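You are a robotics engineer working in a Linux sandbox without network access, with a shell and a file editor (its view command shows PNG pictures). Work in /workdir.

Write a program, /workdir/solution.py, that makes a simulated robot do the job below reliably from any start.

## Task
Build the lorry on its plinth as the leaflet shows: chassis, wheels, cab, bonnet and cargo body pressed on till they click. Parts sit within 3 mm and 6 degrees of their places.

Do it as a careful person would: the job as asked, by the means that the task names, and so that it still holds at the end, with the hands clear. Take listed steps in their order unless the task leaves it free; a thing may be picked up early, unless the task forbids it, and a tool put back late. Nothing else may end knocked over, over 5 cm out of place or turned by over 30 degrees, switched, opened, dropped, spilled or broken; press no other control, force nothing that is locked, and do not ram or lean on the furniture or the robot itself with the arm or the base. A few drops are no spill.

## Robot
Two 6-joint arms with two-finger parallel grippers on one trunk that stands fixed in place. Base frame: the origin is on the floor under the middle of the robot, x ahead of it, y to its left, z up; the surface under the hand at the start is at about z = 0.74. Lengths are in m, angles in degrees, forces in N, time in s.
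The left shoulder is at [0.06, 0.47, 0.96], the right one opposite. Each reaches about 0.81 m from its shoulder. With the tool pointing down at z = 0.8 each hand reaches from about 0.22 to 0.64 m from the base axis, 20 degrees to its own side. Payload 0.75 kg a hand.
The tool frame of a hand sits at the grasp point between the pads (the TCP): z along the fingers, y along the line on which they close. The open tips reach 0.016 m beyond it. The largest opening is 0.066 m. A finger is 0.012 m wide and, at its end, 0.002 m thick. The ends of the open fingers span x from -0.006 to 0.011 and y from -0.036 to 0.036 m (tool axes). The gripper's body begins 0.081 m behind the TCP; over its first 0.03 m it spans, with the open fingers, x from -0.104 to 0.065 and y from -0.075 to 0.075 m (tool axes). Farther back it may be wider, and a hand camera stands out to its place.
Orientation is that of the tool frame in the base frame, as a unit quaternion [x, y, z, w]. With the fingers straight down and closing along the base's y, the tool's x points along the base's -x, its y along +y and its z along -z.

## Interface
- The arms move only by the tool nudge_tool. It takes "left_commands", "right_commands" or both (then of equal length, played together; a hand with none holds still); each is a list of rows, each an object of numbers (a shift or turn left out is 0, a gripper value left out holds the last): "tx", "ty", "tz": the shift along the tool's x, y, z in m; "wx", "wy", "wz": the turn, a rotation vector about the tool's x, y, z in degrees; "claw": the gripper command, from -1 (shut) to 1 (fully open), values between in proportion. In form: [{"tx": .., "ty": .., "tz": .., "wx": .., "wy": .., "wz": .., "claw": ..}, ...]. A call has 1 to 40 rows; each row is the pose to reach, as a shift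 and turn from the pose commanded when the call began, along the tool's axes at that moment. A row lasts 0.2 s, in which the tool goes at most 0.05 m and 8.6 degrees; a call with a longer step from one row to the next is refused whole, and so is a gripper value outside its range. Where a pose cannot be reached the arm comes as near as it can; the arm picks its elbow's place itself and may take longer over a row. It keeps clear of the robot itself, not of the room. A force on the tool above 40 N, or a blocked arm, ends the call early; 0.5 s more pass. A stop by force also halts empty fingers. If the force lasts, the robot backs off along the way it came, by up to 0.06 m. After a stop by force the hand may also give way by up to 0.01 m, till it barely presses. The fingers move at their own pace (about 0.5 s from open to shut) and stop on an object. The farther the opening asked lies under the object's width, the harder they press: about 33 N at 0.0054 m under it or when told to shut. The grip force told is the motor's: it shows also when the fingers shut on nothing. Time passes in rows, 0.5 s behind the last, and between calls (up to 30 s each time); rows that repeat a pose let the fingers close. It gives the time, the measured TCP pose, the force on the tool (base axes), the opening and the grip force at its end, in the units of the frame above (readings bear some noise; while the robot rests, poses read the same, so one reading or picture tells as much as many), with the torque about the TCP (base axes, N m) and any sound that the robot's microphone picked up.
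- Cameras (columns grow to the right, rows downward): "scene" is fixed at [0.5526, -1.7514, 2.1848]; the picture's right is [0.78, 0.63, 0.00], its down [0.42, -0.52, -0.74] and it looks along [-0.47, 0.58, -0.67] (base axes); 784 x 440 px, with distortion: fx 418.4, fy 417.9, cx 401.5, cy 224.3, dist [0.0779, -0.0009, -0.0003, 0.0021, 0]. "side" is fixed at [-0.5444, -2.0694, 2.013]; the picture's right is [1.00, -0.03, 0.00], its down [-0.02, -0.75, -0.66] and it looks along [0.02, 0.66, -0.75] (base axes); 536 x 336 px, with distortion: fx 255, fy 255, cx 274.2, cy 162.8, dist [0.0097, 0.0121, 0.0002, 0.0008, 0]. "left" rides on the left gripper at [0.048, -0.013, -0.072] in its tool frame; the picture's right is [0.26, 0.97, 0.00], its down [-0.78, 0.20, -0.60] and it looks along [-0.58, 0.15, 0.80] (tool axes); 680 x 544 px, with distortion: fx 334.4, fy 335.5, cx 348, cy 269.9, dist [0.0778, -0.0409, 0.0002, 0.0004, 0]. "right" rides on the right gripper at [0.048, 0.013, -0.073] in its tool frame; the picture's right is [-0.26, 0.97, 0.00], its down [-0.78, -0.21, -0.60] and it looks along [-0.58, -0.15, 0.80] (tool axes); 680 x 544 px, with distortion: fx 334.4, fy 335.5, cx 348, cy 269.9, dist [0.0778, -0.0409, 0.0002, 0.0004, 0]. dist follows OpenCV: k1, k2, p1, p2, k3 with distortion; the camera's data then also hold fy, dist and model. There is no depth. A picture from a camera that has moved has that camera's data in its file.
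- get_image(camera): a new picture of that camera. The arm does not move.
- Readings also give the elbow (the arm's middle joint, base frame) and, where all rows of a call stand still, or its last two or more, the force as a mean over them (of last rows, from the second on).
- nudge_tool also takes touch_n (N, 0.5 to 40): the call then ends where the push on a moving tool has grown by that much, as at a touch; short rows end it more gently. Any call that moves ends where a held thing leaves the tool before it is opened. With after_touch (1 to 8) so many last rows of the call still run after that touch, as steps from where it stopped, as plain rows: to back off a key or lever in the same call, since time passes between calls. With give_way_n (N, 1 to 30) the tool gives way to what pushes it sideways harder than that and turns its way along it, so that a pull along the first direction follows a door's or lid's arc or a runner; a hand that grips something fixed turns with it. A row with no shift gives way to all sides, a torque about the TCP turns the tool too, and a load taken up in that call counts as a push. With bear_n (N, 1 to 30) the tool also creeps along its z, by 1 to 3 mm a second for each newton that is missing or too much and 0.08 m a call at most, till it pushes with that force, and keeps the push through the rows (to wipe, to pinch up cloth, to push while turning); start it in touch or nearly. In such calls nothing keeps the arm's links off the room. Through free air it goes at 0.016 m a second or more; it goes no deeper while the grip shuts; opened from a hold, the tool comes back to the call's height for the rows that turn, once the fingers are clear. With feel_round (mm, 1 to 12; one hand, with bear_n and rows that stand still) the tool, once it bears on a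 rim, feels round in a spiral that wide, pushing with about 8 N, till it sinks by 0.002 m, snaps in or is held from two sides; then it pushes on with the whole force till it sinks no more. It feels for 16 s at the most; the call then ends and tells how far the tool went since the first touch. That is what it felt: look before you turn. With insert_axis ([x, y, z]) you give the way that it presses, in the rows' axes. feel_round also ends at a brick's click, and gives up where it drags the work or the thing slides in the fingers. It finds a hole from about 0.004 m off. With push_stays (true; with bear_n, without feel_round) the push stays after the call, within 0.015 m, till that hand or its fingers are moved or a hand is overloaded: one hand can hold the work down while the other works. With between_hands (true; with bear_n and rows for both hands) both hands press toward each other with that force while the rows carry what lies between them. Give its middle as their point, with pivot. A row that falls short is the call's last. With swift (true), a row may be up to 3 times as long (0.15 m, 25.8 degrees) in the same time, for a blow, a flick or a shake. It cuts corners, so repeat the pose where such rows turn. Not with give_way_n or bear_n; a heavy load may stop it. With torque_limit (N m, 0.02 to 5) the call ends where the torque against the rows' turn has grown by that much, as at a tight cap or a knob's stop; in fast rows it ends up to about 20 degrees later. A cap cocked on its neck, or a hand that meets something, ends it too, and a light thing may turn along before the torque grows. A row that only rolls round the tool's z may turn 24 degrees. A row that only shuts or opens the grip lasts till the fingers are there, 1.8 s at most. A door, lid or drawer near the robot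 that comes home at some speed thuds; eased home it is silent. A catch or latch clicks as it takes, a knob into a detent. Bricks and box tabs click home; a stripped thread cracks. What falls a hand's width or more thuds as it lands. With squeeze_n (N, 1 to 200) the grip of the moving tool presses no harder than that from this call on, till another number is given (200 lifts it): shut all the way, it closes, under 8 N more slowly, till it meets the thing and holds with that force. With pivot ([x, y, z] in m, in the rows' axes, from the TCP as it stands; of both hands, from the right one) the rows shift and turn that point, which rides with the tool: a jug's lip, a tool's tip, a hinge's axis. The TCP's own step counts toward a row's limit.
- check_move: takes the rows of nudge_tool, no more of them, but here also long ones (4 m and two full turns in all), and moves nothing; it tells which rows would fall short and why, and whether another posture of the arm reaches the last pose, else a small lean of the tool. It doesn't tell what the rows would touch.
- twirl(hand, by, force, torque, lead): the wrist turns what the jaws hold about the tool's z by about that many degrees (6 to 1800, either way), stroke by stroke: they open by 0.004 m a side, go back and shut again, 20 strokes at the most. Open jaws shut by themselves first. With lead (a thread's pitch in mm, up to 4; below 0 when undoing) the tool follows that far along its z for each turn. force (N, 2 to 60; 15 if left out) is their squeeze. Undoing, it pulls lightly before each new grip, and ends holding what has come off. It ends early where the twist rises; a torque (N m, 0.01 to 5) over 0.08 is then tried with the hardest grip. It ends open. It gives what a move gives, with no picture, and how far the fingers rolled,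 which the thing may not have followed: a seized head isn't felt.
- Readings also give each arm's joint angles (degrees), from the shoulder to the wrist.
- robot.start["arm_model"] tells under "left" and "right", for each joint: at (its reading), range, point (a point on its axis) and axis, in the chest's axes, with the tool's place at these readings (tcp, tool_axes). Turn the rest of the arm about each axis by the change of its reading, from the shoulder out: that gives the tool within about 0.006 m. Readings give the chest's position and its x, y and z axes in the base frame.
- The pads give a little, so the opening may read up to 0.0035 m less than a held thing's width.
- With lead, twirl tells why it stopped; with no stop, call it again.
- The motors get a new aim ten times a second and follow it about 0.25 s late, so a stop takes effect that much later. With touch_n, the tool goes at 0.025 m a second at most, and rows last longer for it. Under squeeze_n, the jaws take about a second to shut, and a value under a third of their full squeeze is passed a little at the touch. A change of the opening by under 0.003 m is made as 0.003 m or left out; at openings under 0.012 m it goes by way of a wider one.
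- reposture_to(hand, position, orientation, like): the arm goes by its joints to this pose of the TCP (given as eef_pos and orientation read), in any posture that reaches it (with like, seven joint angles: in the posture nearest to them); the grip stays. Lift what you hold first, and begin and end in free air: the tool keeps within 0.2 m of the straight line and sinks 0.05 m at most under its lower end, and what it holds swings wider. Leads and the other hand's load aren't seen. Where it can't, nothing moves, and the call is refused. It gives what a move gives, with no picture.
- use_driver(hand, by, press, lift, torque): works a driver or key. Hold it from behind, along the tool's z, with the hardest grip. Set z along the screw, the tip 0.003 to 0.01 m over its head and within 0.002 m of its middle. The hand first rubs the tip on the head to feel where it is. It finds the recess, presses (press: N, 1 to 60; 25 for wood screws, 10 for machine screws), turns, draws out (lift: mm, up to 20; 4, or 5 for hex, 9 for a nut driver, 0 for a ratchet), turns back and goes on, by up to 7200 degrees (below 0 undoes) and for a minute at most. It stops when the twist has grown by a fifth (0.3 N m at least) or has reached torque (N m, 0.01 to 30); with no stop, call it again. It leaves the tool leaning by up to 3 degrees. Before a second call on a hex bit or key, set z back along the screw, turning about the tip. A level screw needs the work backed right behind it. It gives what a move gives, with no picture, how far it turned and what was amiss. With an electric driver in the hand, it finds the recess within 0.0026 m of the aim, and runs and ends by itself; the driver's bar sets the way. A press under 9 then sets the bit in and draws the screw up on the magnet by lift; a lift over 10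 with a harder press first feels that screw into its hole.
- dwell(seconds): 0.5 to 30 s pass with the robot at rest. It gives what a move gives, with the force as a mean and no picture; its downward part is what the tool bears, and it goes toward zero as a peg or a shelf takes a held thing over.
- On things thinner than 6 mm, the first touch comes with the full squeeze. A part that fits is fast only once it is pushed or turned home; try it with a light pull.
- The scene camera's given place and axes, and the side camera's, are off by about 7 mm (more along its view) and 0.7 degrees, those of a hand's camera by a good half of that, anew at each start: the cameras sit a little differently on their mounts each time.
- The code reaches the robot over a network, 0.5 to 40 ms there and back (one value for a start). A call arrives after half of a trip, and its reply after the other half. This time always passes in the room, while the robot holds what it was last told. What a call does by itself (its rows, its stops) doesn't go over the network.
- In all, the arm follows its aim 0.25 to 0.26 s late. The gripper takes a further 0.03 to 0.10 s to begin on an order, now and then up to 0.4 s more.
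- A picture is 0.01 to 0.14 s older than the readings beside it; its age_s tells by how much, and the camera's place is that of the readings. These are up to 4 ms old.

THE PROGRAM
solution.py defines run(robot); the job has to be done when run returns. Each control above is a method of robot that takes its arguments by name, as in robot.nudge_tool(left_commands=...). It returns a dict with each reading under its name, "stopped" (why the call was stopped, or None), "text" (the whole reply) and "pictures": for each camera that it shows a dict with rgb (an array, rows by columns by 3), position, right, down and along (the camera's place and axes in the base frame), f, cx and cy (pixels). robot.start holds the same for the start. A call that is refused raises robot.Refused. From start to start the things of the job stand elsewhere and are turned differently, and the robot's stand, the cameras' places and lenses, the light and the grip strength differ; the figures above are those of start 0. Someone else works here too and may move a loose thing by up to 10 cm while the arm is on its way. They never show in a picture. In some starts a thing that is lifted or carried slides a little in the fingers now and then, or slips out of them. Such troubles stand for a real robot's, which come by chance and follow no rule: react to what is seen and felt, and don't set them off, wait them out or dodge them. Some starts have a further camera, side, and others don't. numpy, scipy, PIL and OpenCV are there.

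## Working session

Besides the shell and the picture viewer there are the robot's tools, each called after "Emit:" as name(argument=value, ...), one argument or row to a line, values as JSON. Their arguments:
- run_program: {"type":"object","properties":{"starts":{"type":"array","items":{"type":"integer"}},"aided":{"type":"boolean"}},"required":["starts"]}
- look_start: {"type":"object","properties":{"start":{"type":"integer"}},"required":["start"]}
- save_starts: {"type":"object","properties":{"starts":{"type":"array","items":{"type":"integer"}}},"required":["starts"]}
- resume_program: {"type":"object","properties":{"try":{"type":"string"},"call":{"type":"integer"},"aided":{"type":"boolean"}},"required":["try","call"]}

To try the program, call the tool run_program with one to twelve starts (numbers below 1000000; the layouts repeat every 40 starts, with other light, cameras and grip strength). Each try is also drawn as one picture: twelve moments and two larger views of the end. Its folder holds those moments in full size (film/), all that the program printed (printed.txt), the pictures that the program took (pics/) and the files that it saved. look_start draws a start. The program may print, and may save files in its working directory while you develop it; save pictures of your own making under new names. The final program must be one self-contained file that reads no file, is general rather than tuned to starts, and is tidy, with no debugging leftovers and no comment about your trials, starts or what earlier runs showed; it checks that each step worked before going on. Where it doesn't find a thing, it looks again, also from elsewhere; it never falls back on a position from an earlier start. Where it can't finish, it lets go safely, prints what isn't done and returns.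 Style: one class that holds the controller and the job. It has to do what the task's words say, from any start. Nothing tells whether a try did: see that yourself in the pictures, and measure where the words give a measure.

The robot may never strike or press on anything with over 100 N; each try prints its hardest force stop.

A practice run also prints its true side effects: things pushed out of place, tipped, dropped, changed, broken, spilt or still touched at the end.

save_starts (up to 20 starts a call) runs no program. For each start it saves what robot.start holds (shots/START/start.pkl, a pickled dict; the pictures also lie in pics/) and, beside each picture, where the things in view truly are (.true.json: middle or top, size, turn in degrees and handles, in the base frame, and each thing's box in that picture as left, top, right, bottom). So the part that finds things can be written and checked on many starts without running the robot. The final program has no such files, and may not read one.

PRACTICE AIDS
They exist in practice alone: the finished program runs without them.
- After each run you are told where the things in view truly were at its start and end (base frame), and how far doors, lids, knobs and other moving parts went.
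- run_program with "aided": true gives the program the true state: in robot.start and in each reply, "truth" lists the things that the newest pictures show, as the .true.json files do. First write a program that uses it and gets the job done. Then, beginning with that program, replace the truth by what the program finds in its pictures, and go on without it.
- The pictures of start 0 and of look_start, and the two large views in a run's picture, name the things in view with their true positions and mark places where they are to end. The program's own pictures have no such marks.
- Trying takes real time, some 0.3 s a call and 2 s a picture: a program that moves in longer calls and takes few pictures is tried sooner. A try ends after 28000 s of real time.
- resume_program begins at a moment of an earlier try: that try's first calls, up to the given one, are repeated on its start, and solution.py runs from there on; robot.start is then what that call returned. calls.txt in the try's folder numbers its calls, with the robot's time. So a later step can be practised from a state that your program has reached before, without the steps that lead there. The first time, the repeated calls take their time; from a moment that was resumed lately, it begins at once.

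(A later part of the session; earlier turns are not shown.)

```bash
cd /workdir; cp -r src dev/bak/src_026b; (echo "from ed import *"; sed -n '137,$p' /tmp/e7.py | sed "1s/'h_plan.py'/'g_move.py'/") > /tmp/e8.py; head -5 /tmp/e8.py; dev/py /tmp/e8.py && echo ok; grep -nE "rated_at|handle|end_ratings|HANDLES|HANDY|sliding|DRAG\b" src/*.py; cat src/e_state.py
```

```text
from ed import *
sub('g_move.py','''        self.follow(arm, ways[int(np.argmax(gaps))], 0.3, learn=False)
''','''        self.follow(arm, ways[int(np.argmax(gaps))], 0.3, learn=False)

    def open_freely(self, arm, width):
ok
src/i_job.py:2:    # ------------------------------------------------------------ pressing and sliding


# ---------------------------------------------------------------- the controller and the job

# How far an arm may be off: its joints' zeros, their sag, its camera's seat, and its joints in the present posture.
CALIBRATION = np.radians([1.5, 1, 1, 2.5, 2, 2.5] + [0.01, 0.5, 0.5, 0.3, 0.3, 0.01] + [0.17] * 3 + [0.4] * 3 + [0.12] * 6)
VIEW_NOISE = np.array([0.0003] * 3 + [0.001] * 3)
# How a part slips in the fingers, a slab slides and a part tumbles: millimetres and degrees.
SLIP, SLIDE, TUMBLE = np.array([[[4, 0.4, 4], [2, 16, 2]], [[10, 10, 0.1], [0.02, 0.02, 3]], [[3, 3, 3], [8, 8, 8]]])
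GOOD_FIT = 0.45
WIDE_FIT = ((20, (10, 6, 4)), (9, (3, 2)), (4, (1.4, 1)))
WIDEST_FIT = ((32, (18, 12, 8)),) + WIDE_FIT
FINE_FIT = ((10, (5, 3, 2)), (4, (1.4, 1)))
# Views of the left mat, mirrored for the right one: offset, direction, distance and the wrist's spin.
MAT_VIEWS = [((0, 0, 0), (0.4, 0, -1), 0.44, 0), ((0, 0, 0), (0.3, -0.4, -1), 0.38, 100), ((0, 0.02, 0), (0.35, 0.2, -1), 0.38, -100),
             ((0.07, 0.05, 0), (0.35, 0, -1), 0.29, 0), ((-0.07, 0.04, 0), (-0.1, 0, -1), 0.29, 0),
             ((0, -0.23, 0), (0.35, -0.55, -1), 0.38, 40)]
LARGE = 0.09
# Rounds of a search by colours: how many points of a part count, how many poses are kept and how far they are varied.
SIFTINGS = [(30, 120, 0.12), (60, 60, 0.06), (60, 30, 0.03), (150, 16, 0.015), (150, 12, 0.008)]
HOVER, LIFT, PICK_PLAY, DROP_PLAY = 0.045, 0.03, 0.005, 0.0
REGRASP_COST, HANDOVER_COST, EASY_MEETING, AWKWARD = 7, 3, 4, 5
# The plinth is towed before the cab covers the chassis, no nearer than the seats allow. Before earlier steps, and then:
# how far the left wrist may have to stretch for the tank, and how far the plinth may come forward of the mats.
LAST_TOW, NEAREST_STATION, STRETCHES, OVERHANGS = 7, 0.38, (0.675, 0.578), (0.08, 0.133)
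# Pushing it back: the bumper's edge, the fingers' edge and opening, and how far it can go sideways for each metre.
BUMPER, FINGER_EDGE, PUSHING_WIDTH, SIDEWAYS = (-0.144, 0, 0.0228), np.array([0.0105, 0, 0.0057]), 0.06, 0.13
# Views of one spot: direction, mirrored for the right arm, and the wrist's spin.
SPOT_VIEWS = [((0.35, 0, -1), 0), ((0.2, -0.6, -1), 100), ((-0.1, 0.45, -1), -100)]
CLICK_FORCES, BRACE_FORCES = (8, 14, 19, 24, 28, 32, 32), (8, 16, 22, 25)
# In newtons: the squeeze on a mat's edges, the drag of a mat and of the plinth, and the downward push in towing.
SQUEEZE, DRAGS, BEARING = 17, (7.5, 14), 8
PARK = np.array([0, -22, 118, 0, 80, 0.0])


class LorryBuilder:
    """Finds the parts with the hand cameras, and fits them one by one in the leaflet's order."""

    def __init__(self, robot):
        self.robot = robot
        self.forms = {kind: shape(solids) for kind, solids in kit_solids().items()}
        self.forms.update(blade=shape(finger_solids()[:1]), knuckle=shape(finger_solids()[1:], 0.1),
                          hand=shape(hand_solids(), 9),
                          forearm=shape([box(span(45), span(45), (0, 300), 'finger')], 9))
        for name, side in (('left', 1), ('right', -1)):
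            self.forms.update({name + ' mat': shape(mat_solids(side)), name + ' stands': shape(mat_solids(side)[1:], 9)})
        self.platform = shape([box((-400, 180), span(600), (600, 840), 'finger')], 9), np.eye(4)
        self.furniture = [(shape(solids, 9), pose((0.34, 0.32, TABLE))) for solids in furniture_solids()]
        self.table = self.furniture[0]
        self.finger_skin = np.vstack([skin(finger_solids()[:1], 3.5), skin(finger_solids()[1:], 10)])
        self.hand_skin = skin(hand_solids(), 14)
        self.hand_corners = (points := self.hand_balls(0.01)[0])[ConvexHull(points).vertices]
        for kind in PINCHES:
            form = self.forms[kind]
            form.aspects, form.rests, form.grasps = aspects(form), rests(form, kind in ROUND), self.grasps(kind)
        self.covariance = np.diag(np.tile(CALIBRATION, 2) ** 2)
        self.pokes = downward_turns()
        self.bodies, self.mats, self.parts, self.plinth = [], [], [], None
        self.snaps, self.pops, self.random = 0, 0, np.random.default_rng(0)
        self.scatter = np.vstack([np.zeros(3), self.random.normal(size=(400, 3))])
        self.arms = self.left, self.right = [
            Record(name=name, side=side, slot=slot, calibration=np.zeros(24), mount=camera_mount(side), command=None,
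                   lag=np.array([[-0.15, -1.5, -0.45, -0.1, -0.3, -0.2], [0.15, -0.05, 0.4, 0.1, 0.2, 0.2]]),
                   q=PARK, parent=None, claw=1.0, held=None, grip=0.0, adrift=True)
            for name, side, slot in (('left', 1, 0), ('right', -1, 24))]
        for arm in self.arms:
            tools = offering_poses()
            costs = self.awkwardness(arm, tools, 0 * Z) + 8 * (tools[:, 2, 3] - tools[0, 2, 3])
            arm.offers = tools[costs < 6], costs[costs < 6]
        self.read(robot.start)

    # ------------------------------------------------------------ what is known: arms, cameras and bodies

    def read(self, reply):
        self.reply = reply
        for sound in re.findall(r'heard:.*', reply['text']):
            self.snaps += sound.count('snap') + sound.count('click')
            self.pops += sound.count('pop')
        for arm in self.arms:
            turned = Rotation.from_quat(reply[arm.name + '_orientation']).as_matrix()
            arm.reading = pose(reply[arm.name + '_eef_pos'], turned)
            q = fused(arm.side, arm.reading, np.delete(reply[arm.name + '_joint angles'], 2) - JOINT_ZERO)
            self.fade(arm, np.linalg.norm(q - arm.q))
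            arm.q, arm.width, arm.force = q, reply[arm.name + '_gripper_width'], np.array(reply[arm.name + '_force'])

    def fade(self, arm, degrees):
        """Forgets an arm's error in its last posture as it moves away from that."""
        k, kept = arm.slot + np.arange(18, 24), np.exp(-degrees / 60)
        arm.calibration[18:] *= kept
        self.covariance[k] *= kept
        self.covariance[:, k] *= kept
        self.covariance[k, k] += (1 - kept ** 2) * CALIBRATION[18:] ** 2

    @staticmethod
    def fail(reason):
        raise RuntimeError(reason)

    def other(self, arm):
        return self.right if arm is self.left else self.left

    def misreading(self, arm, q):
        zero, sag, _, present = np.degrees(arm.calibration).reshape(4, 6)
        return zero + sag * gravity_load(arm.side, q) + present

    def tool(self, arm, q=None):
        """Where the tool truly is at a reading."""
        q = arm.q if q is None else q
        return forward(arm.side, q + self.misreading(arm, q)).tool

    def joints(self, arm, T):
        """The reading at which the tool truly is at T."""
        q = joints_for(arm.side, T)
        return q - self.misreading(arm, q)

    def add_body(self, kind):
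        body = Record(kind=kind, form=self.forms[kind], slot=len(self.covariance), parent=None, T=np.eye(4),
                      found=False, hidden=False, sure=False, fitted=False, clicked=False, refused=False,
                      score=0.0, seen=0, shunned=0.0, home=None)
        self.covariance = block_diag(self.covariance, np.eye(6))
        self.bodies.append(body)
        return body

    def doubt(self, body, millimetres, degrees):
        """Restarts a body's uncertainty, in its parent's axes."""
        k = slice(body.slot, body.slot + 6)
        self.covariance[k], self.covariance[:, k] = 0, 0
        self.covariance[k, k] = np.diag(np.r_[np.ones(3) * millimetres / 1000, np.radians(np.ones(3) * degrees)] ** 2)

    def shake(self, body, millimetres, degrees):
        """Adds to a body's uncertainty."""
        k = np.arange(6) + body.slot
        self.covariance[k, k] += np.r_[np.ones(3) * millimetres / 1000, np.radians(np.ones(3) * degrees)] ** 2

    def where(self, thing):
        """The pose of a body, or of an arm's tool."""
        if not hasattr(thing, 'form'):
            return self.tool(thing)
        return thing.T if thing.parent is None else self.where(thing.parent) @ thing.T

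    def rides(self, thing, carrier):
        return thing is not None and (thing is carrier or self.rides(thing.parent, carrier))

    def middle(self, body):
        return apply(self.where(body), centre(body.form))

    def attach(self, body, parent):
        """Lets a body ride on an arm, on another body or on nothing from now on."""
        T = self.where(body)
        body.parent, body.T = parent, np.eye(4)
        body.T = inverse(self.where(body)) @ T
        for arm in self.arms:
            arm.held = body if arm is parent else None if arm.held is body else arm.held

    def items(self, but=()):
        return [(b.form, self.where(b)) for b in self.bodies if b.found and not any(b is other for other in but)]

    def correct(self, change):
        for arm in self.arms:
            arm.calibration += change[arm.slot:arm.slot + 24]
        for body in self.bodies:
            pivot = pose(apply(body.T, centre(body.form)))
            body.T = pivot @ step(change[body.slot:body.slot + 6]) @ inverse(pivot) @ body.T

    # ------------------------------------------------------------ looking

    def look(self, arms):
        """A view from each of the arms, once they are at rest."""
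        self.read(self.robot.dwell(seconds=0.5))
        views = list(map(develop, [self.robot.get_image(camera=arm.name)['pictures'][arm.name] for arm in arms]))
        for arm, view in zip(arms, views):
            view.arm, view.q, view.opening, view.other = arm, arm.q, arm.width, self.limbs(self.other(arm))
            view.error, view.noise, view.camera = np.zeros(6), VIEW_NOISE, None
            fingers = np.median(view.tones[-100:-40, np.r_[10:60, -60:-10]], (0, 1))
            view.cast[1:] = (fingers - TONES[PAINTS.index('finger')])[1:]
        return views

    def camera(self, view):
        if view.camera is not None:
            return view.camera
        return self.tool(view.arm, view.q) @ step(view.error) @ view.arm.mount @ step(view.arm.calibration[12:18])

    def fingers(self, T, opening):
        return [(self.forms[name], T @ pose(Y * flip * opening / 2, np.diag([1, flip, 1])))
                for flip in (1, -1) for name in ('blade', 'knuckle')]

    def scene(self, view, column=0, size=0):
        """All that a view shows, in the camera's axes, and (with size) how it moves there as the state changes."""
        arm, to_camera = view.arm, inverse(self.camera(view))
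        tool = inverse(arm.mount @ step(arm.calibration[12:18]))
        items = self.fingers(tool, view.opening) + [(form, to_camera @ T) for form, T in view.other + [self.table]]
        owners = [arm, None, arm] + [None] * (len(items) - 3)
        for body in self.bodies:
            if body.found and not body.hidden:
                items.append((body.form, tool @ body.T if body.parent is arm else to_camera @ self.where(body)))
                owners.append(body)
        if not size:
            return items, owners
        on_hand = np.zeros((6, size))
        on_hand[:, arm.slot + 12:arm.slot + 18] = -np.eye(6)
        in_room = on_hand - adjoint(to_camera) @ self.arm_rates(arm, view.q, size)
        in_room[:, column:column + 6] = -adjoint(tool)
        rates = []
        for owner, (_, T) in zip(owners, items):
            rates.append(on_hand if self.rides(owner, arm) else in_room)
            while owner is not None and owner is not arm:
                own = np.zeros((6, size))
                if hasattr(owner, 'form'):
                    T = T @ inverse(owner.T)
                    own[:, owner.slot:owner.slot + 6] = adjoint(T @ pose(apply(owner.T, centre(owner.form))))
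                else:
                    own = adjoint(to_camera) @ self.arm_rates(owner, owner.q, size)
                rates[-1], owner = rates[-1] + own, owner.parent
        return items, owners, rates

    def arm_rates(self, arm, q, size):
        chain, rates = forward(arm.side, q + self.misreading(arm, q)), np.zeros((6, size))
        twists = np.c_[np.cross(chain.points, chain.axes), chain.axes].T
        rates[:, arm.slot:arm.slot + 24] = np.c_[twists, twists * gravity_load(arm.side, q), np.zeros((6, 6)), twists]
        return rates

    def balance(self, view):
        """Takes the picture's exposure and colour cast from the surfaces that should show in it."""
        uv = pixel_grid((0, 0), view.size, 16)
        paint = cast(self.scene(view)[0], np.zeros(3), sight(view, uv)).paint
        known = np.isin(paint, [PAINTS.index(name) for name in ('mat', 'slate', 'olive', 'tan')]) & usable(view, uv)
        if known.sum() > 30:
            view.cast = np.median(sample(view.tones, uv[known]) - TONES[paint[known]], 0)

    def edge_terms(self, views, reach, only):
        """For each view and thing in it: its edge points' candidates, and how they move with the state."""
        terms, first = [], len(self.covariance)
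        for k, view in enumerate(views):
            items, owners, rates = self.scene(view, first + 6 * k, first + 6 * len(views))
            chosen = [i for i, owner in enumerate(owners) if owner is not None and (only is None or self.rides(owner, only))]
            edges = outline(view, items, chosen, 3.0)
            if len(edges.uv):
                offsets, merits = edge_candidates(view, edges, reach)
                motion = edge_rates(view, edges)
                terms += [Record(owner=owners[i], offsets=offsets[m], merits=merits[m], motion=motion[m], rates=rates[i])
                          for i, m in ((i, edges.item == i) for i in chosen) if m.any()]
        return terms

    def adjust(self, views, schedule=FINE_FIT, only=None):
        """Fits the arms' calibration and all poses, or only one body's pose, to the edges in the views."""
        first = len(self.covariance)
        prior = block_diag(self.covariance, *[np.diag(view.noise ** 2) for view in views])
        moved = np.concatenate([np.zeros(first)] + [view.error for view in views])
        free = np.arange(len(prior)) if only is None else only.slot + np.arange(6)
        information = np.linalg.inv(prior[np.ix_(free, free)])
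        for reach, blurs in schedule:
            for view in views if only is None else ():
                self.balance(view)
            terms, change = self.edge_terms(views, reach, only), np.zeros(len(prior))
            for blur in np.repeat(blurs, 3):
                matrix, pull = information.copy(), -information @ moved[free]
                for term in terms:
                    aim, term.trust = assign(term.offsets, term.merits, term.motion @ (term.rates @ change), blur)
                    weights = term.trust * np.clip(term.trust.mean() * 6 - 1.2, 0.02, 1) / blur ** 2 / (1 + len(aim) / 80)
                    rates, weighted = term.rates[:, free], term.motion.T * weights
                    matrix += rates.T @ (weighted @ term.motion @ rates)
                    pull += rates.T @ (weighted @ aim)
                change[free] = np.linalg.solve(matrix, pull)
            self.correct(change)
            moved += change
            for view, error in zip(views, moved[first:].reshape(-1, 6)):
                view.error = error.copy()
        if only is None:
            self.covariance = np.linalg.inv(matrix)[:first, :first]
        for body in self.bodies if only is None else [only]:
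            trust = np.concatenate([np.zeros(0)] + [term.trust for term in terms if self.rides(term.owner, body)])
            kept = 0 if only else max(1 - len(trust) / 100, 0)
            body.seen, body.score = len(trust), kept * body.score + (1 - kept) * trust.sum() / (len(trust) + 1)

    def search(self, body, views):
        """Fits a body from other poses near its own, and keeps one that is clearly better."""
        held = any(body is arm.held for arm in self.arms)
        spread = SLIP if held else TUMBLE if body.kind in PINCHES else SLIDE
        pivot, start = pose(PINCH_POINT if held else apply(body.T, centre(body.form))), body.T
        best = 1.15 * max(body.score, 0.38 * (spread is SLIDE)) ** 2 * body.seen, start
        self.doubt(body, *spread)
        for shift, angles in self.random.normal(size=(10, 2, 3)) * spread:
            body.T = pivot @ step(np.r_[shift / 1000, np.radians(angles)]) @ inverse(pivot) @ start
            self.adjust(views, WIDE_FIT, only=body)
            best = max(best, (body.score ** 2 * body.seen, body.T), key=lambda fit: fit[0])
            if body.score > GOOD_FIT + 0.05 and best[1] is body.T:
                break
        body.T = best[1]
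        self.doubt(body, *spread / 3)

    def observe(self, arms, schedule=FINE_FIT, suspects=()):
        """Fits all to a view from each of the arms; suspects that fit badly are tried in other poses."""
        views = self.look(arms)
        for view in views:
            view.noise = VIEW_NOISE / 5
            self.fade(view.arm, 1)
        self.adjust(views, schedule)
        for body in suspects:
            if body.score < GOOD_FIT and body.seen > 40:
                self.search(body, views)
                self.adjust(views)
        for view in views:
            view.camera = self.camera(view)
        return views
```

```bash
cd /workdir; cat src/g_move.py; cat dev/dry.py; cat dev/t_job.py
```

```text
    # ------------------------------------------------------------ moving

    def play(self, tracks):
        """Sends (arm, commanded poses) tracks in step; tells whether they ran to their end."""
        length = max(len(poses) for _, poses in tracks)
        for begin in range(0, length, 40):
            rows, ends = {}, []
            for arm, poses in tracks:
                poses = [poses[min(k, len(poses) - 1)] for k in range(begin, min(begin + 40, length))]
                shifts = [gap(arm.command, T) * ([1] * 3 + [180 / np.pi] * 3) for T in poses]
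                rows[arm.name + '_commands'] = [
                    dict(zip(('tx', 'ty', 'tz', 'wx', 'wy', 'wz'), map(float, v)), claw=arm.claw) for v in shifts]
                ends.append(poses[-1])
            self.read(self.robot.nudge_tool(**rows))
            text, stopped = self.reply['text'], self.reply['stopped']
            for (arm, _), end in zip(tracks, ends):
                arm.command = arm.reading if stopped else end
                arm.adrift |= bool(stopped) or 'out of reach' in text
            if stopped:
                return False
        return True

    def drive(self, tracks):
        """Plays tracks that have to run to their end."""
        if not self.play([(arm, self.bridged(arm.command, poses)) for arm, poses in tracks]):
            raise RuntimeError(self.reply['stopped'])

    def lead(self, arm, q, drift):
        """How far the command has to lead soft joints that drift up (1), down (-1) or not at all."""
        sag = np.array([[[0, 0.85, 0.2, 0.2, 0.2, 0]], [[0, 0.3, 0.2, 0.2, 0.2, 0]]]) * gravity_load(arm.side, q)
        falling, rising = arm.lag[:, None] - sag
        return (rising + falling) / 2 + drift * (rising - falling) / 2

    def track(self, arm, waypoints, pace, force=np.zeros(3)):
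        """Commanded poses that take the readings through the waypoints, and the joints' drift at the end."""
        path = [arm.q]
        for q in waypoints:
            tools = forward(arm.side, np.linspace(path[-1], q, 9)).tool
            strides = np.linalg.norm(np.reshape([gap(A, B) for A, B in zip(tools, tools[1:])], (-1, 2, 3)), axis=2)
            path += list(np.linspace(path[-1], q, int(8 * (strides / [0.032, 0.11]).max() / pace) + 2)[1:])
        drifts = [np.zeros(6)]
        for change in np.diff(path, axis=0):
            drifts.append(np.clip(drifts[-1] + change / 0.1, -1, 1))
        path, drifts = np.array(path[1:] + path[-1:] * 2), np.array(drifts[1:] + drifts[-1:] + drifts[:1])
        commands = path + self.lead(arm, path, drifts) + give(arm.side, path, force, TIP_CORNERS.mean(0))
        return forward(arm.side, commands).tool, drifts[-2]

    @staticmethod
    def bridged(start, poses):
        """The poses, with others in between wherever a row would be too long."""
        rows = [start]
        for T in poses:
            last, v = rows[-1], gap(rows[-1], T)
            count = int(max(np.linalg.norm(v[:3]) / 0.048, np.linalg.norm(v[3:]) / 0.145)) + 1
            rows += [last @ step(v * k / count) for k in range(1, count + 1)]
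        return rows[1:]

    def follow(self, arm, waypoints, pace=1.0, learn=True):
        poses, drift = self.track(arm, waypoints, pace)
        self.drive([(arm, poses)])
        if learn:
            arm.lag += 0.3 * np.clip(waypoints[-1] - arm.q, -0.4, 0.4) * np.array([drift == -1, drift == 1])

    def line(self, arm, T):
        """Waypoints of the straight way to T, as far as the arm reaches."""
        start = self.tool(arm)
        v = gap(start, T)
        count = int(np.linalg.norm(v[:3]) / 0.012) + 1
        q = self.joints(arm, np.array([start @ step(v * k / count) for k in range(1, count + 1)]))
        return list(q[np.cumprod(joint_room(q) > -4) > 0]) or [arm.q]

    def settle(self, arm, T, within=0.0007):
        """Goes straight to a pose nearby, and corrects until the readings agree."""
        for _ in range(4):
            error = gap(self.tool(arm), T)
            if np.linalg.norm(error[:3]) < within and np.linalg.norm(error[3:]) < within * 12:
                return
            self.follow(arm, self.line(arm, T), 0.4)

    def open_to(self, arm, width):
        arm.claw = float(np.clip(2 * width / FULL_OPENING - 1, -1, 1))
        self.drive([(arm, [arm.command] * 2)])

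    def park(self, arm):
        """Takes an arm out of the way; there, an absolute move makes its commanded pose known again."""
        if arm.command is not None and np.abs(arm.q - PARK).max() > 4:
            self.travel(arm, PARK)
        if arm.adrift:
            arm.command, arm.adrift = forward(arm.side, PARK).tool, False
            self.read(self.robot.reposture_to(
                hand=arm.name, position=arm.command[:3, 3].tolist(), like=np.insert(PARK, 2, 0).tolist(),
                orientation=Rotation.from_matrix(arm.command[:3, :3]).as_quat().tolist()))

    def exert(self, arm, T, force, point):
        """Pushes with a point of the tool, so that the tool keeps the pose T for all that its joints give."""
        q = self.joints(arm, T)[None]
        bend = give(arm.side, q, force, point)
        command = forward(arm.side, q + bend + self.lead(arm, q, np.clip(bend / 0.2, -1, 1))).tool[0]
        self.drive([(arm, [arm.command @ step(gap(arm.command, command) / 2), command, command])])

    def push(self, arm, way, point, forces):
        """Pushes along a way, harder and harder, till it clicks or gives way; level pushes slant down, never up."""
        start, extra, sounds = self.tool(arm), np.zeros(3), self.snaps + self.pops
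        slanted = way - Z * 0.25 * (1 + way[2])
        for force in forces:
            shift = self.tool(arm)[:3, 3] - start[:3, 3]
            if self.snaps + self.pops > sounds or np.linalg.norm(shift) > 0.008:
                break
            self.exert(arm, pose(way * (shift @ way)) @ start, slanted * force + extra, point)
            extra = np.clip(extra + 0.6 * np.clip(slanted * force + arm.force, -5, 5), -10, (10, 10, -10 * way[2]))

    def lean(self, arm, degrees):
        """Sets the joints' aims so far from where they would rest."""
        q = arm.q[None]
        way = gap(arm.command, forward(arm.side, q + self.lead(arm, q, 0) + degrees).tool[0])
        shares = np.linspace(0, 1, int(np.linalg.norm(way[:3]) / 0.012) + 2)[1:]
        self.drive([(arm, [arm.command @ step(way * share) for share in shares])])

    def relax(self, arm, force=np.zeros(3)):
        self.lean(arm, give(arm.side, arm.q, force, PINCH_POINT))

    def band(self, arm):
        """The middle and the half width of the leads within which an arm's joints stick."""
        middle, edge = self.lead(arm, np.array([arm.q] * 2), np.c_[0:2])
        return middle, 0.85 * (edge - middle)

    def steer(self, arm, point, wanted, bias):
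        """The plain shift of the command that makes the sticking joints move a point as wanted, and their changes."""
        rates, (middle, half) = point_rates(arm.side, arm.q, point), self.band(arm)
        lead, shift = np.clip(joints_for(arm.side, arm.command) - arm.q - middle - bias, -half, half), np.zeros(3)
        for reach in (0.002, 0.001, 0.0005, 0.0002):
            shifts = shift + reach * self.scatter
            leads = lead + shifts @ np.linalg.inv(rates)[:, :3].T
            changes = leads - (1 - CREEPING) * np.clip(leads, -half, half)
            errors = (changes @ rates.T - np.r_[wanted, 0, 0, 0]) * np.repeat([1, 0.04], 3)
            k = ((errors ** 2).sum(1) + 0.01 * (shifts ** 2).sum(1)).argmin()
            shift = shifts[k]
        return shift, changes[k]

    def creep(self, arm, T, point, way, entry):
        """Edges a point of the tool along a way to where it is at T; where it catches, from entry on, it circles."""
        heading = np.linalg.solve(point_rates(arm.side, arm.q, point), np.r_[way, 0, 0, 0])
        self.lean(arm, self.band(arm)[1] * np.clip(heading * 0.03, -0.8, 0.8))
        across, bias, offset, mark, stuck, free = np.linalg.svd(way[None])[2][1:], 0.0, 0.0, np.inf, 0, 0.0
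        for _ in range(160):
            error, q = apply(T, point) - apply(self.tool(arm), point), arm.q
            left, lead, stuck = error @ way, (arm.command - arm.reading)[:3, 3] @ way, stuck + 1
            aside, clear, inside = error - way * left, left > entry + 0.002, left < entry - 0.003
            if left < mark - 0.0007:
                offset = -aside if stuck > 9 and not clear else offset
                free = lead if left > entry or mark > 1 else min(lead, free + 0.001)
                mark, stuck = left, 0
            angle = np.sqrt(5.5 * max(stuck - 7, 0)) * (not clear)
            self.trace(left, aside, (lead - free) * 1000, -arm.force @ way, stuck)
            if left < -0.001 or left < 0.0015 and stuck > 3 or angle > 15 or stuck > 15 and (clear or not entry):
                break
            aside = aside + offset + np.array([np.cos(angle), np.sin(angle)]) @ across * angle * 0.00013
            ahead = 0.0014 if inside else 0.001 * np.clip(1.5 - np.linalg.norm(aside) / 0.001, 0.4, 1)
            shift, changes = self.steer(arm, point, aside * (0.25 if inside else 0.5) + way * ahead, bias)
            excess = lead + shift @ way - free - (0.007 if clear or inside else 0.003) - 0.0001 * stuck
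            self.drive([(arm, [pose(shift - way * max(excess, 0)) @ arm.command])])
            bias = np.clip(bias + 0.3 * (changes - arm.q + q), -0.4, 0.4)
        self.drive([(arm, [pose(way * min(free - lead, 0)) @ arm.command])])

    # ------------------------------------------------------------ keeping clear

    def limbs(self, arm, q=None):
        """An arm's fingers, hand and forearm as obstacles."""
        q = arm.q if q is None else q
        chain = forward(arm.side, q + self.misreading(arm, q))
        along = Rotation.align_vectors([chain.points[3] - chain.points[2]], [Z])[0].as_matrix()
        return self.fingers(chain.tool, arm.width) + [
            (self.forms['hand'], chain.tool), (self.forms['forearm'], pose(chain.points[2], along))]

    def obstacles(self, but=()):
        return self.furniture + [self.platform] + self.items(but)

    def hand_balls(self, width):
        """The hand as balls in the tool's axes; they grow with the distance from the fingertips."""
        finger = self.finger_skin + Y * width / 2
        points = np.vstack([finger, finger * [1, -1, 1], self.hand_skin])
        return points, np.interp(-points[:, 2], [0.0, 0.04, 0.1], [0, 0.002, 0.006])

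    def room(self, arm, q, width, items, limit=0.008, load=None):
        """The least gap between the items and an arm, with the body that it holds, at each of many readings."""
        chain = forward(arm.side, q + self.misreading(arm, q))
        points, radii = self.hand_balls(width)
        if load:
            extra = apply(load.T, load.form.points[load.form.lottery < 0.25])
            points, radii = np.vstack([points, extra]), np.r_[radii, np.zeros(len(extra))]
        forearms = pose(chain.points[:, 2], chain.axes[:, 3, :, None] * -arm.side * Z)
        return np.minimum(clearance(items, chain.tool, points, radii, limit),
                          clearance(items, forearms, np.linspace(0 * Z, FOREARM * Z, 8), 0.04, limit))

    def route(self, arm, q):
        """Waypoints of the lowest clear way to a reading, with the hand drawn back at its ends if need be; or none."""
        items, options = self.obstacles([arm.held]) + self.limbs(self.other(arm)), []
        for backs in ((0, 0), (0, 0.07), (0.07, 0), (0.07, 0.07)):
            ends = [self.joints(arm, self.tool(arm, end) @ pose(-Z * back)) if back else end
                    for end, back in zip((arm.q, q), backs)]
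            if any(back and joint_room(end) < -3 for end, back in zip(ends, backs)):
                continue
            for height in (0, 0.05, 0.1, 0.16, 0.22):
                top = self.tool(arm, np.array(ends))[:, 2, 3].max() + height
                route = [arm.q, ends[0]] + [self.raised(arm, end, top) for end in ends if height] + [ends[1], q]
                route = route[:1] + [b for a, b in zip(route, route[1:]) if a is not b]
                path = np.vstack([np.linspace(a, b, int(np.abs(b - a).max() / 1.5) + 2) for a, b in zip(route, route[1:])])
                gaps = self.room(arm, path, arm.width, items, 0.025, arm.held)
                tips = self.tool(arm, path)[:, :3, 3]
                wanted = np.minimum(*[gaps[k] - 0.002 + 0.15 * np.linalg.norm(tips - tips[k], axis=1) for k in (0, -1)])
                if gaps.min() > min(gaps[0], gaps[-1], 0.002) - 0.001:
                    options.append(((gaps - np.minimum(wanted, 0.024)).min(), route))
                    if options[-1][0] > 0:
                        break
            if options:
                return max(options, key=lambda option: option[0])[1][1:]
        return []

    def travel(self, arm, q):
        """Goes a clear way to a reading; if there is none, by way of the parking place or with the other arm parked."""
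        route = self.route(arm, q)
        if not route:
            mover = self.other(arm) if q is PARK else arm
            self.follow(mover, self.route(mover, PARK) or self.fail('no clear way'))
        self.follow(arm, route or self.route(arm, q) or self.fail('no clear way'))

    def raised(self, arm, q, level):
        """A reading with the tool above where it is at q: straight up as far as it reaches, then from the shoulder."""
        T = self.tool(arm, q)
        for share in (1, 0.7, 0.4, 0):
            higher = self.joints(arm, pose(Z * share * (level - T[2, 3])) @ T)
            if joint_room(higher) > -3 and np.abs(higher - q).max() < 50:
                break
        reach = np.hypot(T[0, 3] - 0.06, T[1, 3] - 0.47 * arm.side)
        return higher - np.eye(6)[1] * np.degrees((1 - share) * (level - T[2, 3]) / reach)

    def face(self, arm, target, sights, turned=0.0, avoid=()):
        """Makes the camera look at a point, by the cheapest sight that the arm can take; tells whether it could."""
        lens, tools, costs = arm.mount @ pose(rotation=turn(X, 16)), [], []
        for direction, distance, cost in sights:
            rolls = Rotation.align_vectors([direction], [Z])[0].as_matrix() @ about(Z, np.arange(0, 360, 15))
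            tools += list(pose(target - direction * distance, rolls) @ inverse(lens))
            costs += [cost] * len(rolls)
        q = self.joints(arm, np.array(tools))
        costs = costs + 0.7 * np.abs(q[:, 3]) + 0.5 * np.abs(q[:, 5] - turned) + 1e4 * (joint_room(q) < 4)
        items = self.obstacles([arm.held]) + self.limbs(self.other(arm)) + list(avoid)
        for some in np.array_split(np.argsort(costs)[:(costs < 1e4).sum()], 20):
            clear = some[self.room(arm, q[some], arm.width, items, 0.03, arm.held) > 0.029] if len(some) else some
            route = self.route(arm, q[clear[0]]) if len(clear) else []
            if route:
                self.follow(arm, route)
                return True
        return False

    def watch(self, holder, carrier, T):
        """Brings the free hand to where it sees a part go onto its carrier at T; returns the arms that see it."""
        arm, body, spot = self.other(holder), holder.held, (T @ holder.held.T)[:3, 3]
        marks = [apply(self.where(thing), thing.form.points) for thing in (body, carrier)]
        marks = [points[np.argsort(np.linalg.norm(points - spot, axis=1) * self.random.random(len(points)))[:120]]
                 for points in marks]
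        items, own = self.items() + self.limbs(holder), unit(spot - (T @ holder.mount)[:3, 3])
        directions = [turn(Z, heading) @ turn(Y, dip) @ X for heading in range(0, 360, 20) for dip in (22, 36, 50)]
        merits = []
        for direction in directions:
            eye = spot - direction * 0.2
            shown = [(cast(items, eye, unit(points - eye)).t > np.linalg.norm(points - eye, axis=1) - 0.001).mean()
                     for points in marks]
            merits.append(np.sqrt(np.prod(np.add(shown, 0.01))) * (0.3 + np.linalg.norm(np.cross(direction, own))))
        sights = [(direction, distance, 300 * (1 - merit / max(merits)) + 900 * distance)
                  for direction, merit in zip(directions, merits) for distance in (0.17, 0.21, 0.26, 0.32)]
        ahead = [limb for back in (0, HOVER) for limb in self.limbs(holder, self.joints(holder, T @ pose(-Z * back)))]
        self.open_freely(arm, FULL_OPENING)
        return [holder, arm] if self.face(arm, spot, sights, avoid=ahead) else [holder]

    def back_off(self, arm):
        """Draws the hand back along its fingers or upward, whichever is clearer."""
        T, items = self.tool(arm), self.obstacles([arm.held])
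        ways = [self.line(arm, pose(way * HOVER) @ T) for way in (-T[:3, 2], unit(Z - T[:3, 2]), Z)]
        gaps = [self.room(arm, np.array(way), arm.width, items, 0.002, arm.held).min() + 1e-4 * len(way) for way in ways]
        self.follow(arm, ways[int(np.argmax(gaps))], 0.3, learn=False)

    def open_freely(self, arm, width):
        """Opens or shuts an empty hand, drawing it back first where the fingers lack room."""
        for _ in range(2):
            if self.room(arm, arm.q[None], width, self.obstacles())[0] < 0.005:
                self.back_off(arm)
        self.open_to(arm, width)
"""dry run of the job code on the kinematic fake (no vision): python3 dev/dry.py start..."""
exec(open('/workdir/dev/replay.py').read()); exec(open('/workdir/dev/harness.py').read())
from fake import Fake
os.chdir('/tmp')
for s in map(int,sys.argv[1:]):
    a=state(s); f=Fake(globals(),s); f.Refused=KeyError; f.held={}; t0=time.time()
    b=Dev(f); b.write=b.robot.log=(lambda t:None if t.startswith('  #') or any(w in t for w in(': before',': crept','  creep',': result','shoved')) else print(t[:150],flush=True))
    for k in('bodies','mats','plinth','parts','covariance','table','furniture'): setattr(b,k,getattr(a,k))
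    for x,y in zip(b.arms,a.arms): x.calibration=y.calibration; b.park(x)
    for p in b.bodies: p.sure=True; p.score=0.6
    b.observe=lambda *a,**k:None; b.survey=lambda:[setattr(x,"home",x.T) for x in b.mats+[b.plinth]]
    seize,release,creep,open_to=b.clasp,b.release,b.creep,b.open_to
    def sz(body,g): f.held[g.arm.name]=g.width-.001; return seize(body,g)
    def rl(arm,*a): f.held[arm.name]=0; return release(arm,*a)
    def cr(arm,T,*a): creep(arm,T,*a); b.settle(arm,T,1e-4)
    b.creep=cr; b.find_slab=lambda slab,*a:setattr(slab,"sure",True)
    def ps(arm,way,point,forces): b.snaps+=forces is not BRACE_FORCES
    def loc(body): body.sure=body.found=True
    b.clasp,b.release,b.push,b.locate=sz,rl,ps,loc; b.seated=lambda *a:True
    b.build(); print('START',s,'cpu %.0f'%(time.time()-t0),'sim %.0f'%f.t,'calls',f.calls)
def run(robot):
    b = Dev(robot)
    try:
        b.build()
    except Exception:
        b.write(traceback.format_exc()); print(traceback.format_exc()[-300:])
    b.finish()
```

```bash
cd /workdir; sed -i 's/b.seated=lambda \*a:True/b.seated=lambda i,*a:b.parts[i].parent is not None/' dev/dry.py; cat dev/mk.sh dev/replay.py dev/harness.py; sh dev/mk.sh dev/t_job.py; (dev/py dry.py 11 > /tmp/dry11.txt 2>&1 &) ; (dev/py dry.py 3 > /tmp/dry3.txt 2>&1 &) ; sleep 1
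```

```text
#!/bin/sh
# builds solution.py = src + harness + given test
cat /workdir/dev/harness.py "$1" > /tmp/t2.py && python3 /workdir/dev/build.py /tmp/t2.py && python3 -m py_compile /workdir/solution.py
"""offline: rebuild the survey state from a run's raw.pkl"""
import pickle,glob,os,sys,time
sys.path.insert(0,'/workdir/dev')
import build; build.load(globals())
from truth import truth
np.set_printoptions(precision=2,suppress=True,linewidth=200)
RUNS={int(d.split('start')[1]):d for d in sorted(glob.glob('/workdir/runs/009_start*')+glob.glob('/workdir/runs/01[0-3]_start*')) if os.path.exists(d+'/raw.pkl')}
def replay(start,folder=None):
    raw=pickle.load(open((folder or RUNS[start])+'/raw.pkl','rb'))
    class R:
        start=raw[0][2]
        def get_image(s,camera):
            c,p,r=raw.pop(0); assert c==camera; b.read(r); return {'pictures':{c:p}}
    b=LorryBuilder(R()); b.face=lambda *a,**k:None; b.park=lambda *a,**k:None
    return b,b.survey()
def overlay(b,view,scale=1,only=None,crop=None):
    items,owners=b.scene(view)
    im=cv2.resize(np.clip(view.rgb,0,255).astype(np.uint8),None,fx=scale,fy=scale,interpolation=cv2.INTER_CUBIC)
    ch=[i for i,o in enumerate(owners) if o is not None and (only is None or any(o is x for x in only))]
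    if ch:
        e=outline(view,items,ch,2.0)
        for u,v in (e.uv+.5)*scale-.5: cv2.circle(im,(int(round(u)),int(round(v))),0,(255,0,255),-1)
    return im
def sheet(ims,cols,name):
    h=max(i.shape[0] for i in ims); w=max(i.shape[1] for i in ims)
    ims=[cv2.copyMakeBorder(i,0,h-i.shape[0],0,w-i.shape[1],0) for i in ims]
    ims+= [np.zeros_like(ims[0])]*(-len(ims)%cols)
    cv2.imwrite(name,np.vstack([np.hstack(ims[k:k+cols]) for k in range(0,len(ims),cols)])[...,::-1])
def crop(b,view,body,size=300,dots=True,pad=1.25):
    P=apply(inverse(b.camera(view))@b.where(body),np.vstack(body.form.corners)); uv=pixels(view,P); c=(uv.min(0)+uv.max(0))/2; h=np.ptp(uv,axis=0).max()/2*pad+4
    k=size/(2*h); M=np.array([[k,0,-k*(c[0]-h)],[0,k,-k*(c[1]-h)]]); im=cv2.warpAffine(view.rgb,M,(size,size),flags=cv2.INTER_CUBIC)
    im=(255*np.clip(im/255,0,1)**0.7).astype(np.uint8); items,owners=b.scene(view)
    if dots:
        e=outline(view,items,[i for i,o in enumerate(owners) if o is body],max(1.0,5/k))
        for u,v in e.uv@M[:,:2].T+M[:,2]: cv2.circle(im,(int(round(u)),int(round(v))),1,(255,0,255),-1)
    return im
def state(s):
    """survey state with the parts found (cached)"""
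    f=f'/workdir/dev/cache/state{s}.pkl'; os.makedirs('/workdir/dev/cache',exist_ok=True)
    if not os.path.exists(f):
        b,views=replay(s); b.parts=[b.add_body(k) for k,*_ in STEPS]
        for p,T in zip(b.parts,pickle.load(open(f'/tmp/found{s}.pkl','rb'))): p.T,p.found=T,True
        pickle.dump(dict(T=[x.T for x in b.bodies],cal=[a.calibration for a in b.arms],reply=b.reply),open(f,'wb'))
    d=pickle.load(open(f,'rb'))
    class R: start=d['reply']
    b=LorryBuilder(R())
    for k,T in zip(['left mat','right mat','plinth']+[x[0] for x in STEPS],d['T']): x=b.add_body(k); x.T,x.found=T,True
    b.mats,b.plinth,b.parts=b.bodies[:2],b.bodies[2],b.bodies[3:]
    for a,c in zip(b.arms,d['cal']): a.calibration=np.r_[c,np.zeros(24-len(c))]
    for _,T in b.furniture: T[:2,3]=b.mats[0].T[:2,3]
    return b
import pickle, time, traceback
np.set_printoptions(precision=1, suppress=True, linewidth=200)
LIMIT = 7
SUBSETS = {}
KNOWN = {0: [0.338, 0.436, 0.99, 0.289, -0.012, 1.015], 1: [0.318, 0.361, 1.042, 0.399, -0.593, 0.937], 2: [0.353, 0.457, 0.99, 0.287, 0.037, 0.95], 3: [0.296, 0.422, 1.044, 0.287, 0.032, 0.95], 4: [0.394, 0.38, 1.005, 0.287, -0.046, 1.061], 5: [0.332, 0.351, 1.034, 0.286, 0.044, 0.95], 6: [0.334, 0.299, 1.028, 0.354, -0.01, 0.984], 7: [0.36, 0.453, 1.079, 0.409, -0.558, 0.938], 8: [0.32, 0.417, 1.03, 0.403, -0.581, 0.94], 9: [0.319, 0.448, 1.01, 0.286, 0.045, 0.95], 10: [0.321, 0.36, 1.007, 0.289, 0.017, 0.951], 11: [0.359, 0.295, 1.022, 0.353, 0.004, 0.98], 12: [0.413, 0.41, 0.996, 0.406, -0.571, 0.941], 13: [0.381, 0.439, 1.038, 0.402, -0.585, 0.938], 14: [0.348, 0.454, 1.045, 0.401, -0.587, 0.937], 15: [0.458, 0.386, 0.984, 0.353, -0.032, 1.03], 16: [0.423, 0.389, 0.981, 0.396, -0.604, 0.987], 17: [0.381, 0.377, 1.025, 0.29, 0.007, 1.007], 18: [0.35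, 0.328, 0.981, 0.29, -0.006, 1.003], 19: [0.35, 0.416, 1.077, 0.29, 0.005, 1.04], 20: [0.378, 0.359, 0.998, 0.29, -0.006, 1.056], 21: [0.348, 0.363, 1.007, 0.29, -0.016, 1.019], 22: [0.355, 0.449, 0.997, 0.287, 0.032, 0.95], 23: [0.371, 0.443, 0.976, 0.399, -0.594, 0.938], 24: [0.345, 0.346, 0.999, 0.396, -0.605, 0.975], 25: [0.371, 0.443, 0.989, 0.29, 0.001, 0.999], 26: [0.393, 0.433, 1.038, 0.399, -0.592, 0.938], 27: [0.442, 0.385, 1.049, 0.29, 0.008, 1.037], 28: [0.396, 0.432, 1.023, 0.287, 0.035, 0.95], 29: [0.307, 0.331, 1.072, 0.289, 0.006, 0.951], 30: [0.358, 0.421, 1.019, 0.4, -0.592, 0.94], 31: [0.348, 0.471, 1.045, 0.289, 0.018, 0.95], 32: [0.368, 0.32, 1.018, 0.35, -0.056, 1.02], 33: [0.364, 0.316, 0.976, 0.399, -0.595, 0.981], 34: [0.334, 0.332, 1.02, 0.288, -0.028, 1.022], 35: [0.296, 0.345, 1.077, 0.394, -0.606, 0.942], 36: [0.444, 0.358, 1.024, 0.391, -0.616, 0.959], 37: [0.26, 0.4, 0.982, 0.41, -0.561, 0.962], 38: [0.401, 0.403, 1.036, 0.353, -0.028, 0.99], 39: [0.342, 0.346, 0.988, 0.29, 0.006, 1.049]}
class Logged:
    def __init__(s, robot, log): s.robot, s.log, s.start, s.Refused, s.n, s.t, s.calls, s.pictures, s.truth, s.last = robot, log, robot.start, robot.Refused, 0, 0, [], {}, {}, []
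    def __getattr__(s, name):
        def call(**k):
            r = getattr(s.robot, name)(**k); s.n += 1
            if r.get('truth'): s.last = r['truth'] if isinstance(r['truth'], list) else next((v for v in r['truth'].values() if isinstance(v, list)), [])
            if name == 'get_image':
                s.pictures[k['camera']] = r['pictures'][k['camera']]
                if 'heard' in r['text']: s.log('  #%d image %s' % (s.n, r['text']))
                return r
            s.t = r.get('time', s.t)
            hands = [h for h in ('left', 'right') if h + '_commands' in k or k.get('hand') == h]
            s.calls.append((s.n, name, k, {a: b for a, b in r.items() if a not in ('pictures', 'truth')}))
            if name == 'dwell' and 'heard' not in r['text']: return r
            if name == 'nudge_tool' and max(len(k.get(h + '_commands', [])) for h in hands) == 1 and 'heard' not in r['text'] and not r['stopped']: return r
            extra = [l for l in r['text'].splitlines() if not l.startswith(('time', 'left', 'right', 'chest'))]
            s.log('  #%d %s %s %s' % (s.n, name[:6], ' '.join('%s n%d %s F%s w%.1f g%.0f' % (h[0], len(k.get(h + '_commands', [])),
                  np.array([k[h + '_commands'][-1][a] * 1e3 for a in ('tx', 'ty', 'tz')]) if h + '_commands' in k else '', np.array(r[h + '_force']), r[h + '_gripper_width'] * 1e3, r[h + '_grip_force']) for h in hands),
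                  {a: b for a, b in k.items() if a not in ('left_commands', 'right_commands', 'position', 'orientation', 'like', 'hand')} or '') + ' | '.join(extra))
            return r
        return call
class Dev(LorryBuilder):
    def __init__(s, robot):
        s.file = open('log.txt', 'w'); s.k = 0; s.tag = 'survey'; s.store = open('views.pkl', 'wb'); s.servo = open('servo.pkl', 'wb')
        super().__init__(Logged(robot, s.write))
    def skips(s, index):
        p = np.r_[s.robot.start['left_eef_pos'], s.robot.start['right_eef_pos']]; k = min(KNOWN, key=lambda k: np.abs(p - KNOWN[k]).max())
        return index not in SUBSETS.get(k, range(20))
    def write(s, text): s.file.write(text + '\n'); s.file.flush()
    def note(s, text, v=None):
        s.write('%5.0f %s: %s %s' % (s.robot.t, s.tag, text, '' if v is None else '%s %s' % (v[:3] * 1e3, np.degrees(v[3:]))))
        if text.startswith(('before', 'crept', 'result')) and s.robot.last:
            out = []
            for b in (s.parts[int(s.tag.split()[0])], s.plinth):
                c = [x for x in s.robot.last if 'centre' in x and b.kind[:4].replace('tank', 'fuel') in x['name'].replace('cab roof', 'roof').replace('cab', 'cab ')]
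                if c:
                    x = min(c, key=lambda x: np.linalg.norm(x['centre'] - s.middle(b))); out.append(((s.middle(b) - x['centre']) * 1e3, x.get('tilt')))
            if len(out) == 2: s.write('        truth: est-true rel. plinth %s tilt %s (plinth %s)' % (out[0][0] - out[1][0], out[0][1], out[1][0]))
    def setback(s, e):
        s.setbacks = getattr(s, 'setbacks', 0) + 1
        s.note('SETBACK %r' % e); s.write(''.join(traceback.format_tb(e.__traceback__)[-4:]) if type(e) is not RuntimeError else '    at ' + '>'.join(f.name for f in traceback.extract_tb(e.__traceback__)))
        if s.setbacks >= LIMIT: raise SystemError('too many setbacks')
    def judge(s, body, fits, margin):
        super().judge(body, fits, margin)
        s.note('judge %s found %s sure %s at %s up %s | ' % (body.kind, body.found, body.sure, s.middle(body) * 1e3, np.round(body.T[2, :3] * 10)) + ' '.join('%.0f(c%.0f s%.2f n%d)' % (f.rating, f.colours, f.score, f.seen) for f in fits))
    def shove(s, slab, goal):
        s.note('shove ' + slab.kind, gap(slab.T, goal)); super().shove(slab, goal); s.note('shoved', gap(goal, slab.T))
    def snapshot(s):
        return dict(bodies=[(b.kind, b.T.copy(), b.found, None if b.parent is None else getattr(b.parent, 'name', None) or [x is b.parent for x in s.bodies].index(True)) for b in s.bodies],
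                    cal=[a.calibration.copy() for a in s.arms], reply={k: v for k, v in s.reply.items() if k != 'pictures'}, cov=np.float32(s.covariance.diagonal()))
    def trace(s, left, aside, load, keenness, stuck): s.traced.append((left * 1e3, np.linalg.norm(aside) * 1e3, load, keenness, stuck, *aside * 1e3))
    def creep(s, *a):
        s.traced = []
        try: super().creep(*a)
        finally:
            t = np.array(s.traced); pickle.dump((s.tag, s.robot.n, t), s.servo); s.servo.flush(); e = max(1, len(t) // 14)
            s.write('  creep e%.0f n%d (left/aside/press) ' % (a[-1] * 1e3, len(t)) + ' '.join('%.1f/%.1f/%.0f' % tuple(r[:3]) for r in t[::-1][::e][::-1]))
    def search(s, body, views):
        score, T = body.score, body.T; super().search(body, views); s.note('search %s from %.2f' % (body.kind, score), gap(T, body.T))
    def look(s, arms):
        views = super().look(arms)
        for view in views:
            s.k += 1; view.k = s.k; pic = dict(s.robot.pictures[view.arm.name]); pic['rgb'] = s.robot.n
            pickle.dump((view.arm.name, pic, s.snapshot(), s.tag), s.store); s.store.flush()
        return views
    def observe(s, arms, *a, **k):
        tools, held, plinth = [s.tool(arm) for arm in arms], arms[0].held, s.plinth.T; T = held and held.T
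        views = super().observe(arms, *a, **k)
        for view in views:
            items, owners = s.scene(view); im = np.ascontiguousarray((255 * np.clip(view.rgb / 255, 0, 1) ** 0.75).astype(np.uint8)[..., ::-1])
            e = outline(view, items, [i for i, o in enumerate(owners) if o is not None], 4.0)
            for (u, v), i in zip(e.uv, e.item): im[int(v + .5), int(u + .5)] = (0, 255, 255) if owners[i] is held else (255, 0, 255)
            cv2.putText(im, '%d %s' % (view.k, s.tag), (5, 535), 0, 0.7, (0, 255, 0), 2); cv2.imwrite('ov%03d.jpg' % view.k, im, [1, 85])
        mm = np.array([1e3] * 3 + [57.3] * 3)
        s.write('  look %s tool %s plinth %s ' % ([v.k for v in views], gap(tools[0], s.tool(arms[0]))[:3] * 1e3, (gap(plinth, s.plinth.T) * mm)[[0, 1, 5]])
                + ('hand %s ' % (gap(T @ inverse(T), held.T @ inverse(T)) * mm) if held else '') + ' '.join('%s:%.2f/%d' % (b.kind[:4], b.score, b.seen) for b in s.bodies if b.found and b.seen > 40 and (not b.fitted or b.score < 0.45)))
        return views
    def finish(s):
        pickle.dump(s.robot.calls, open('calls.pkl', 'wb'))
```

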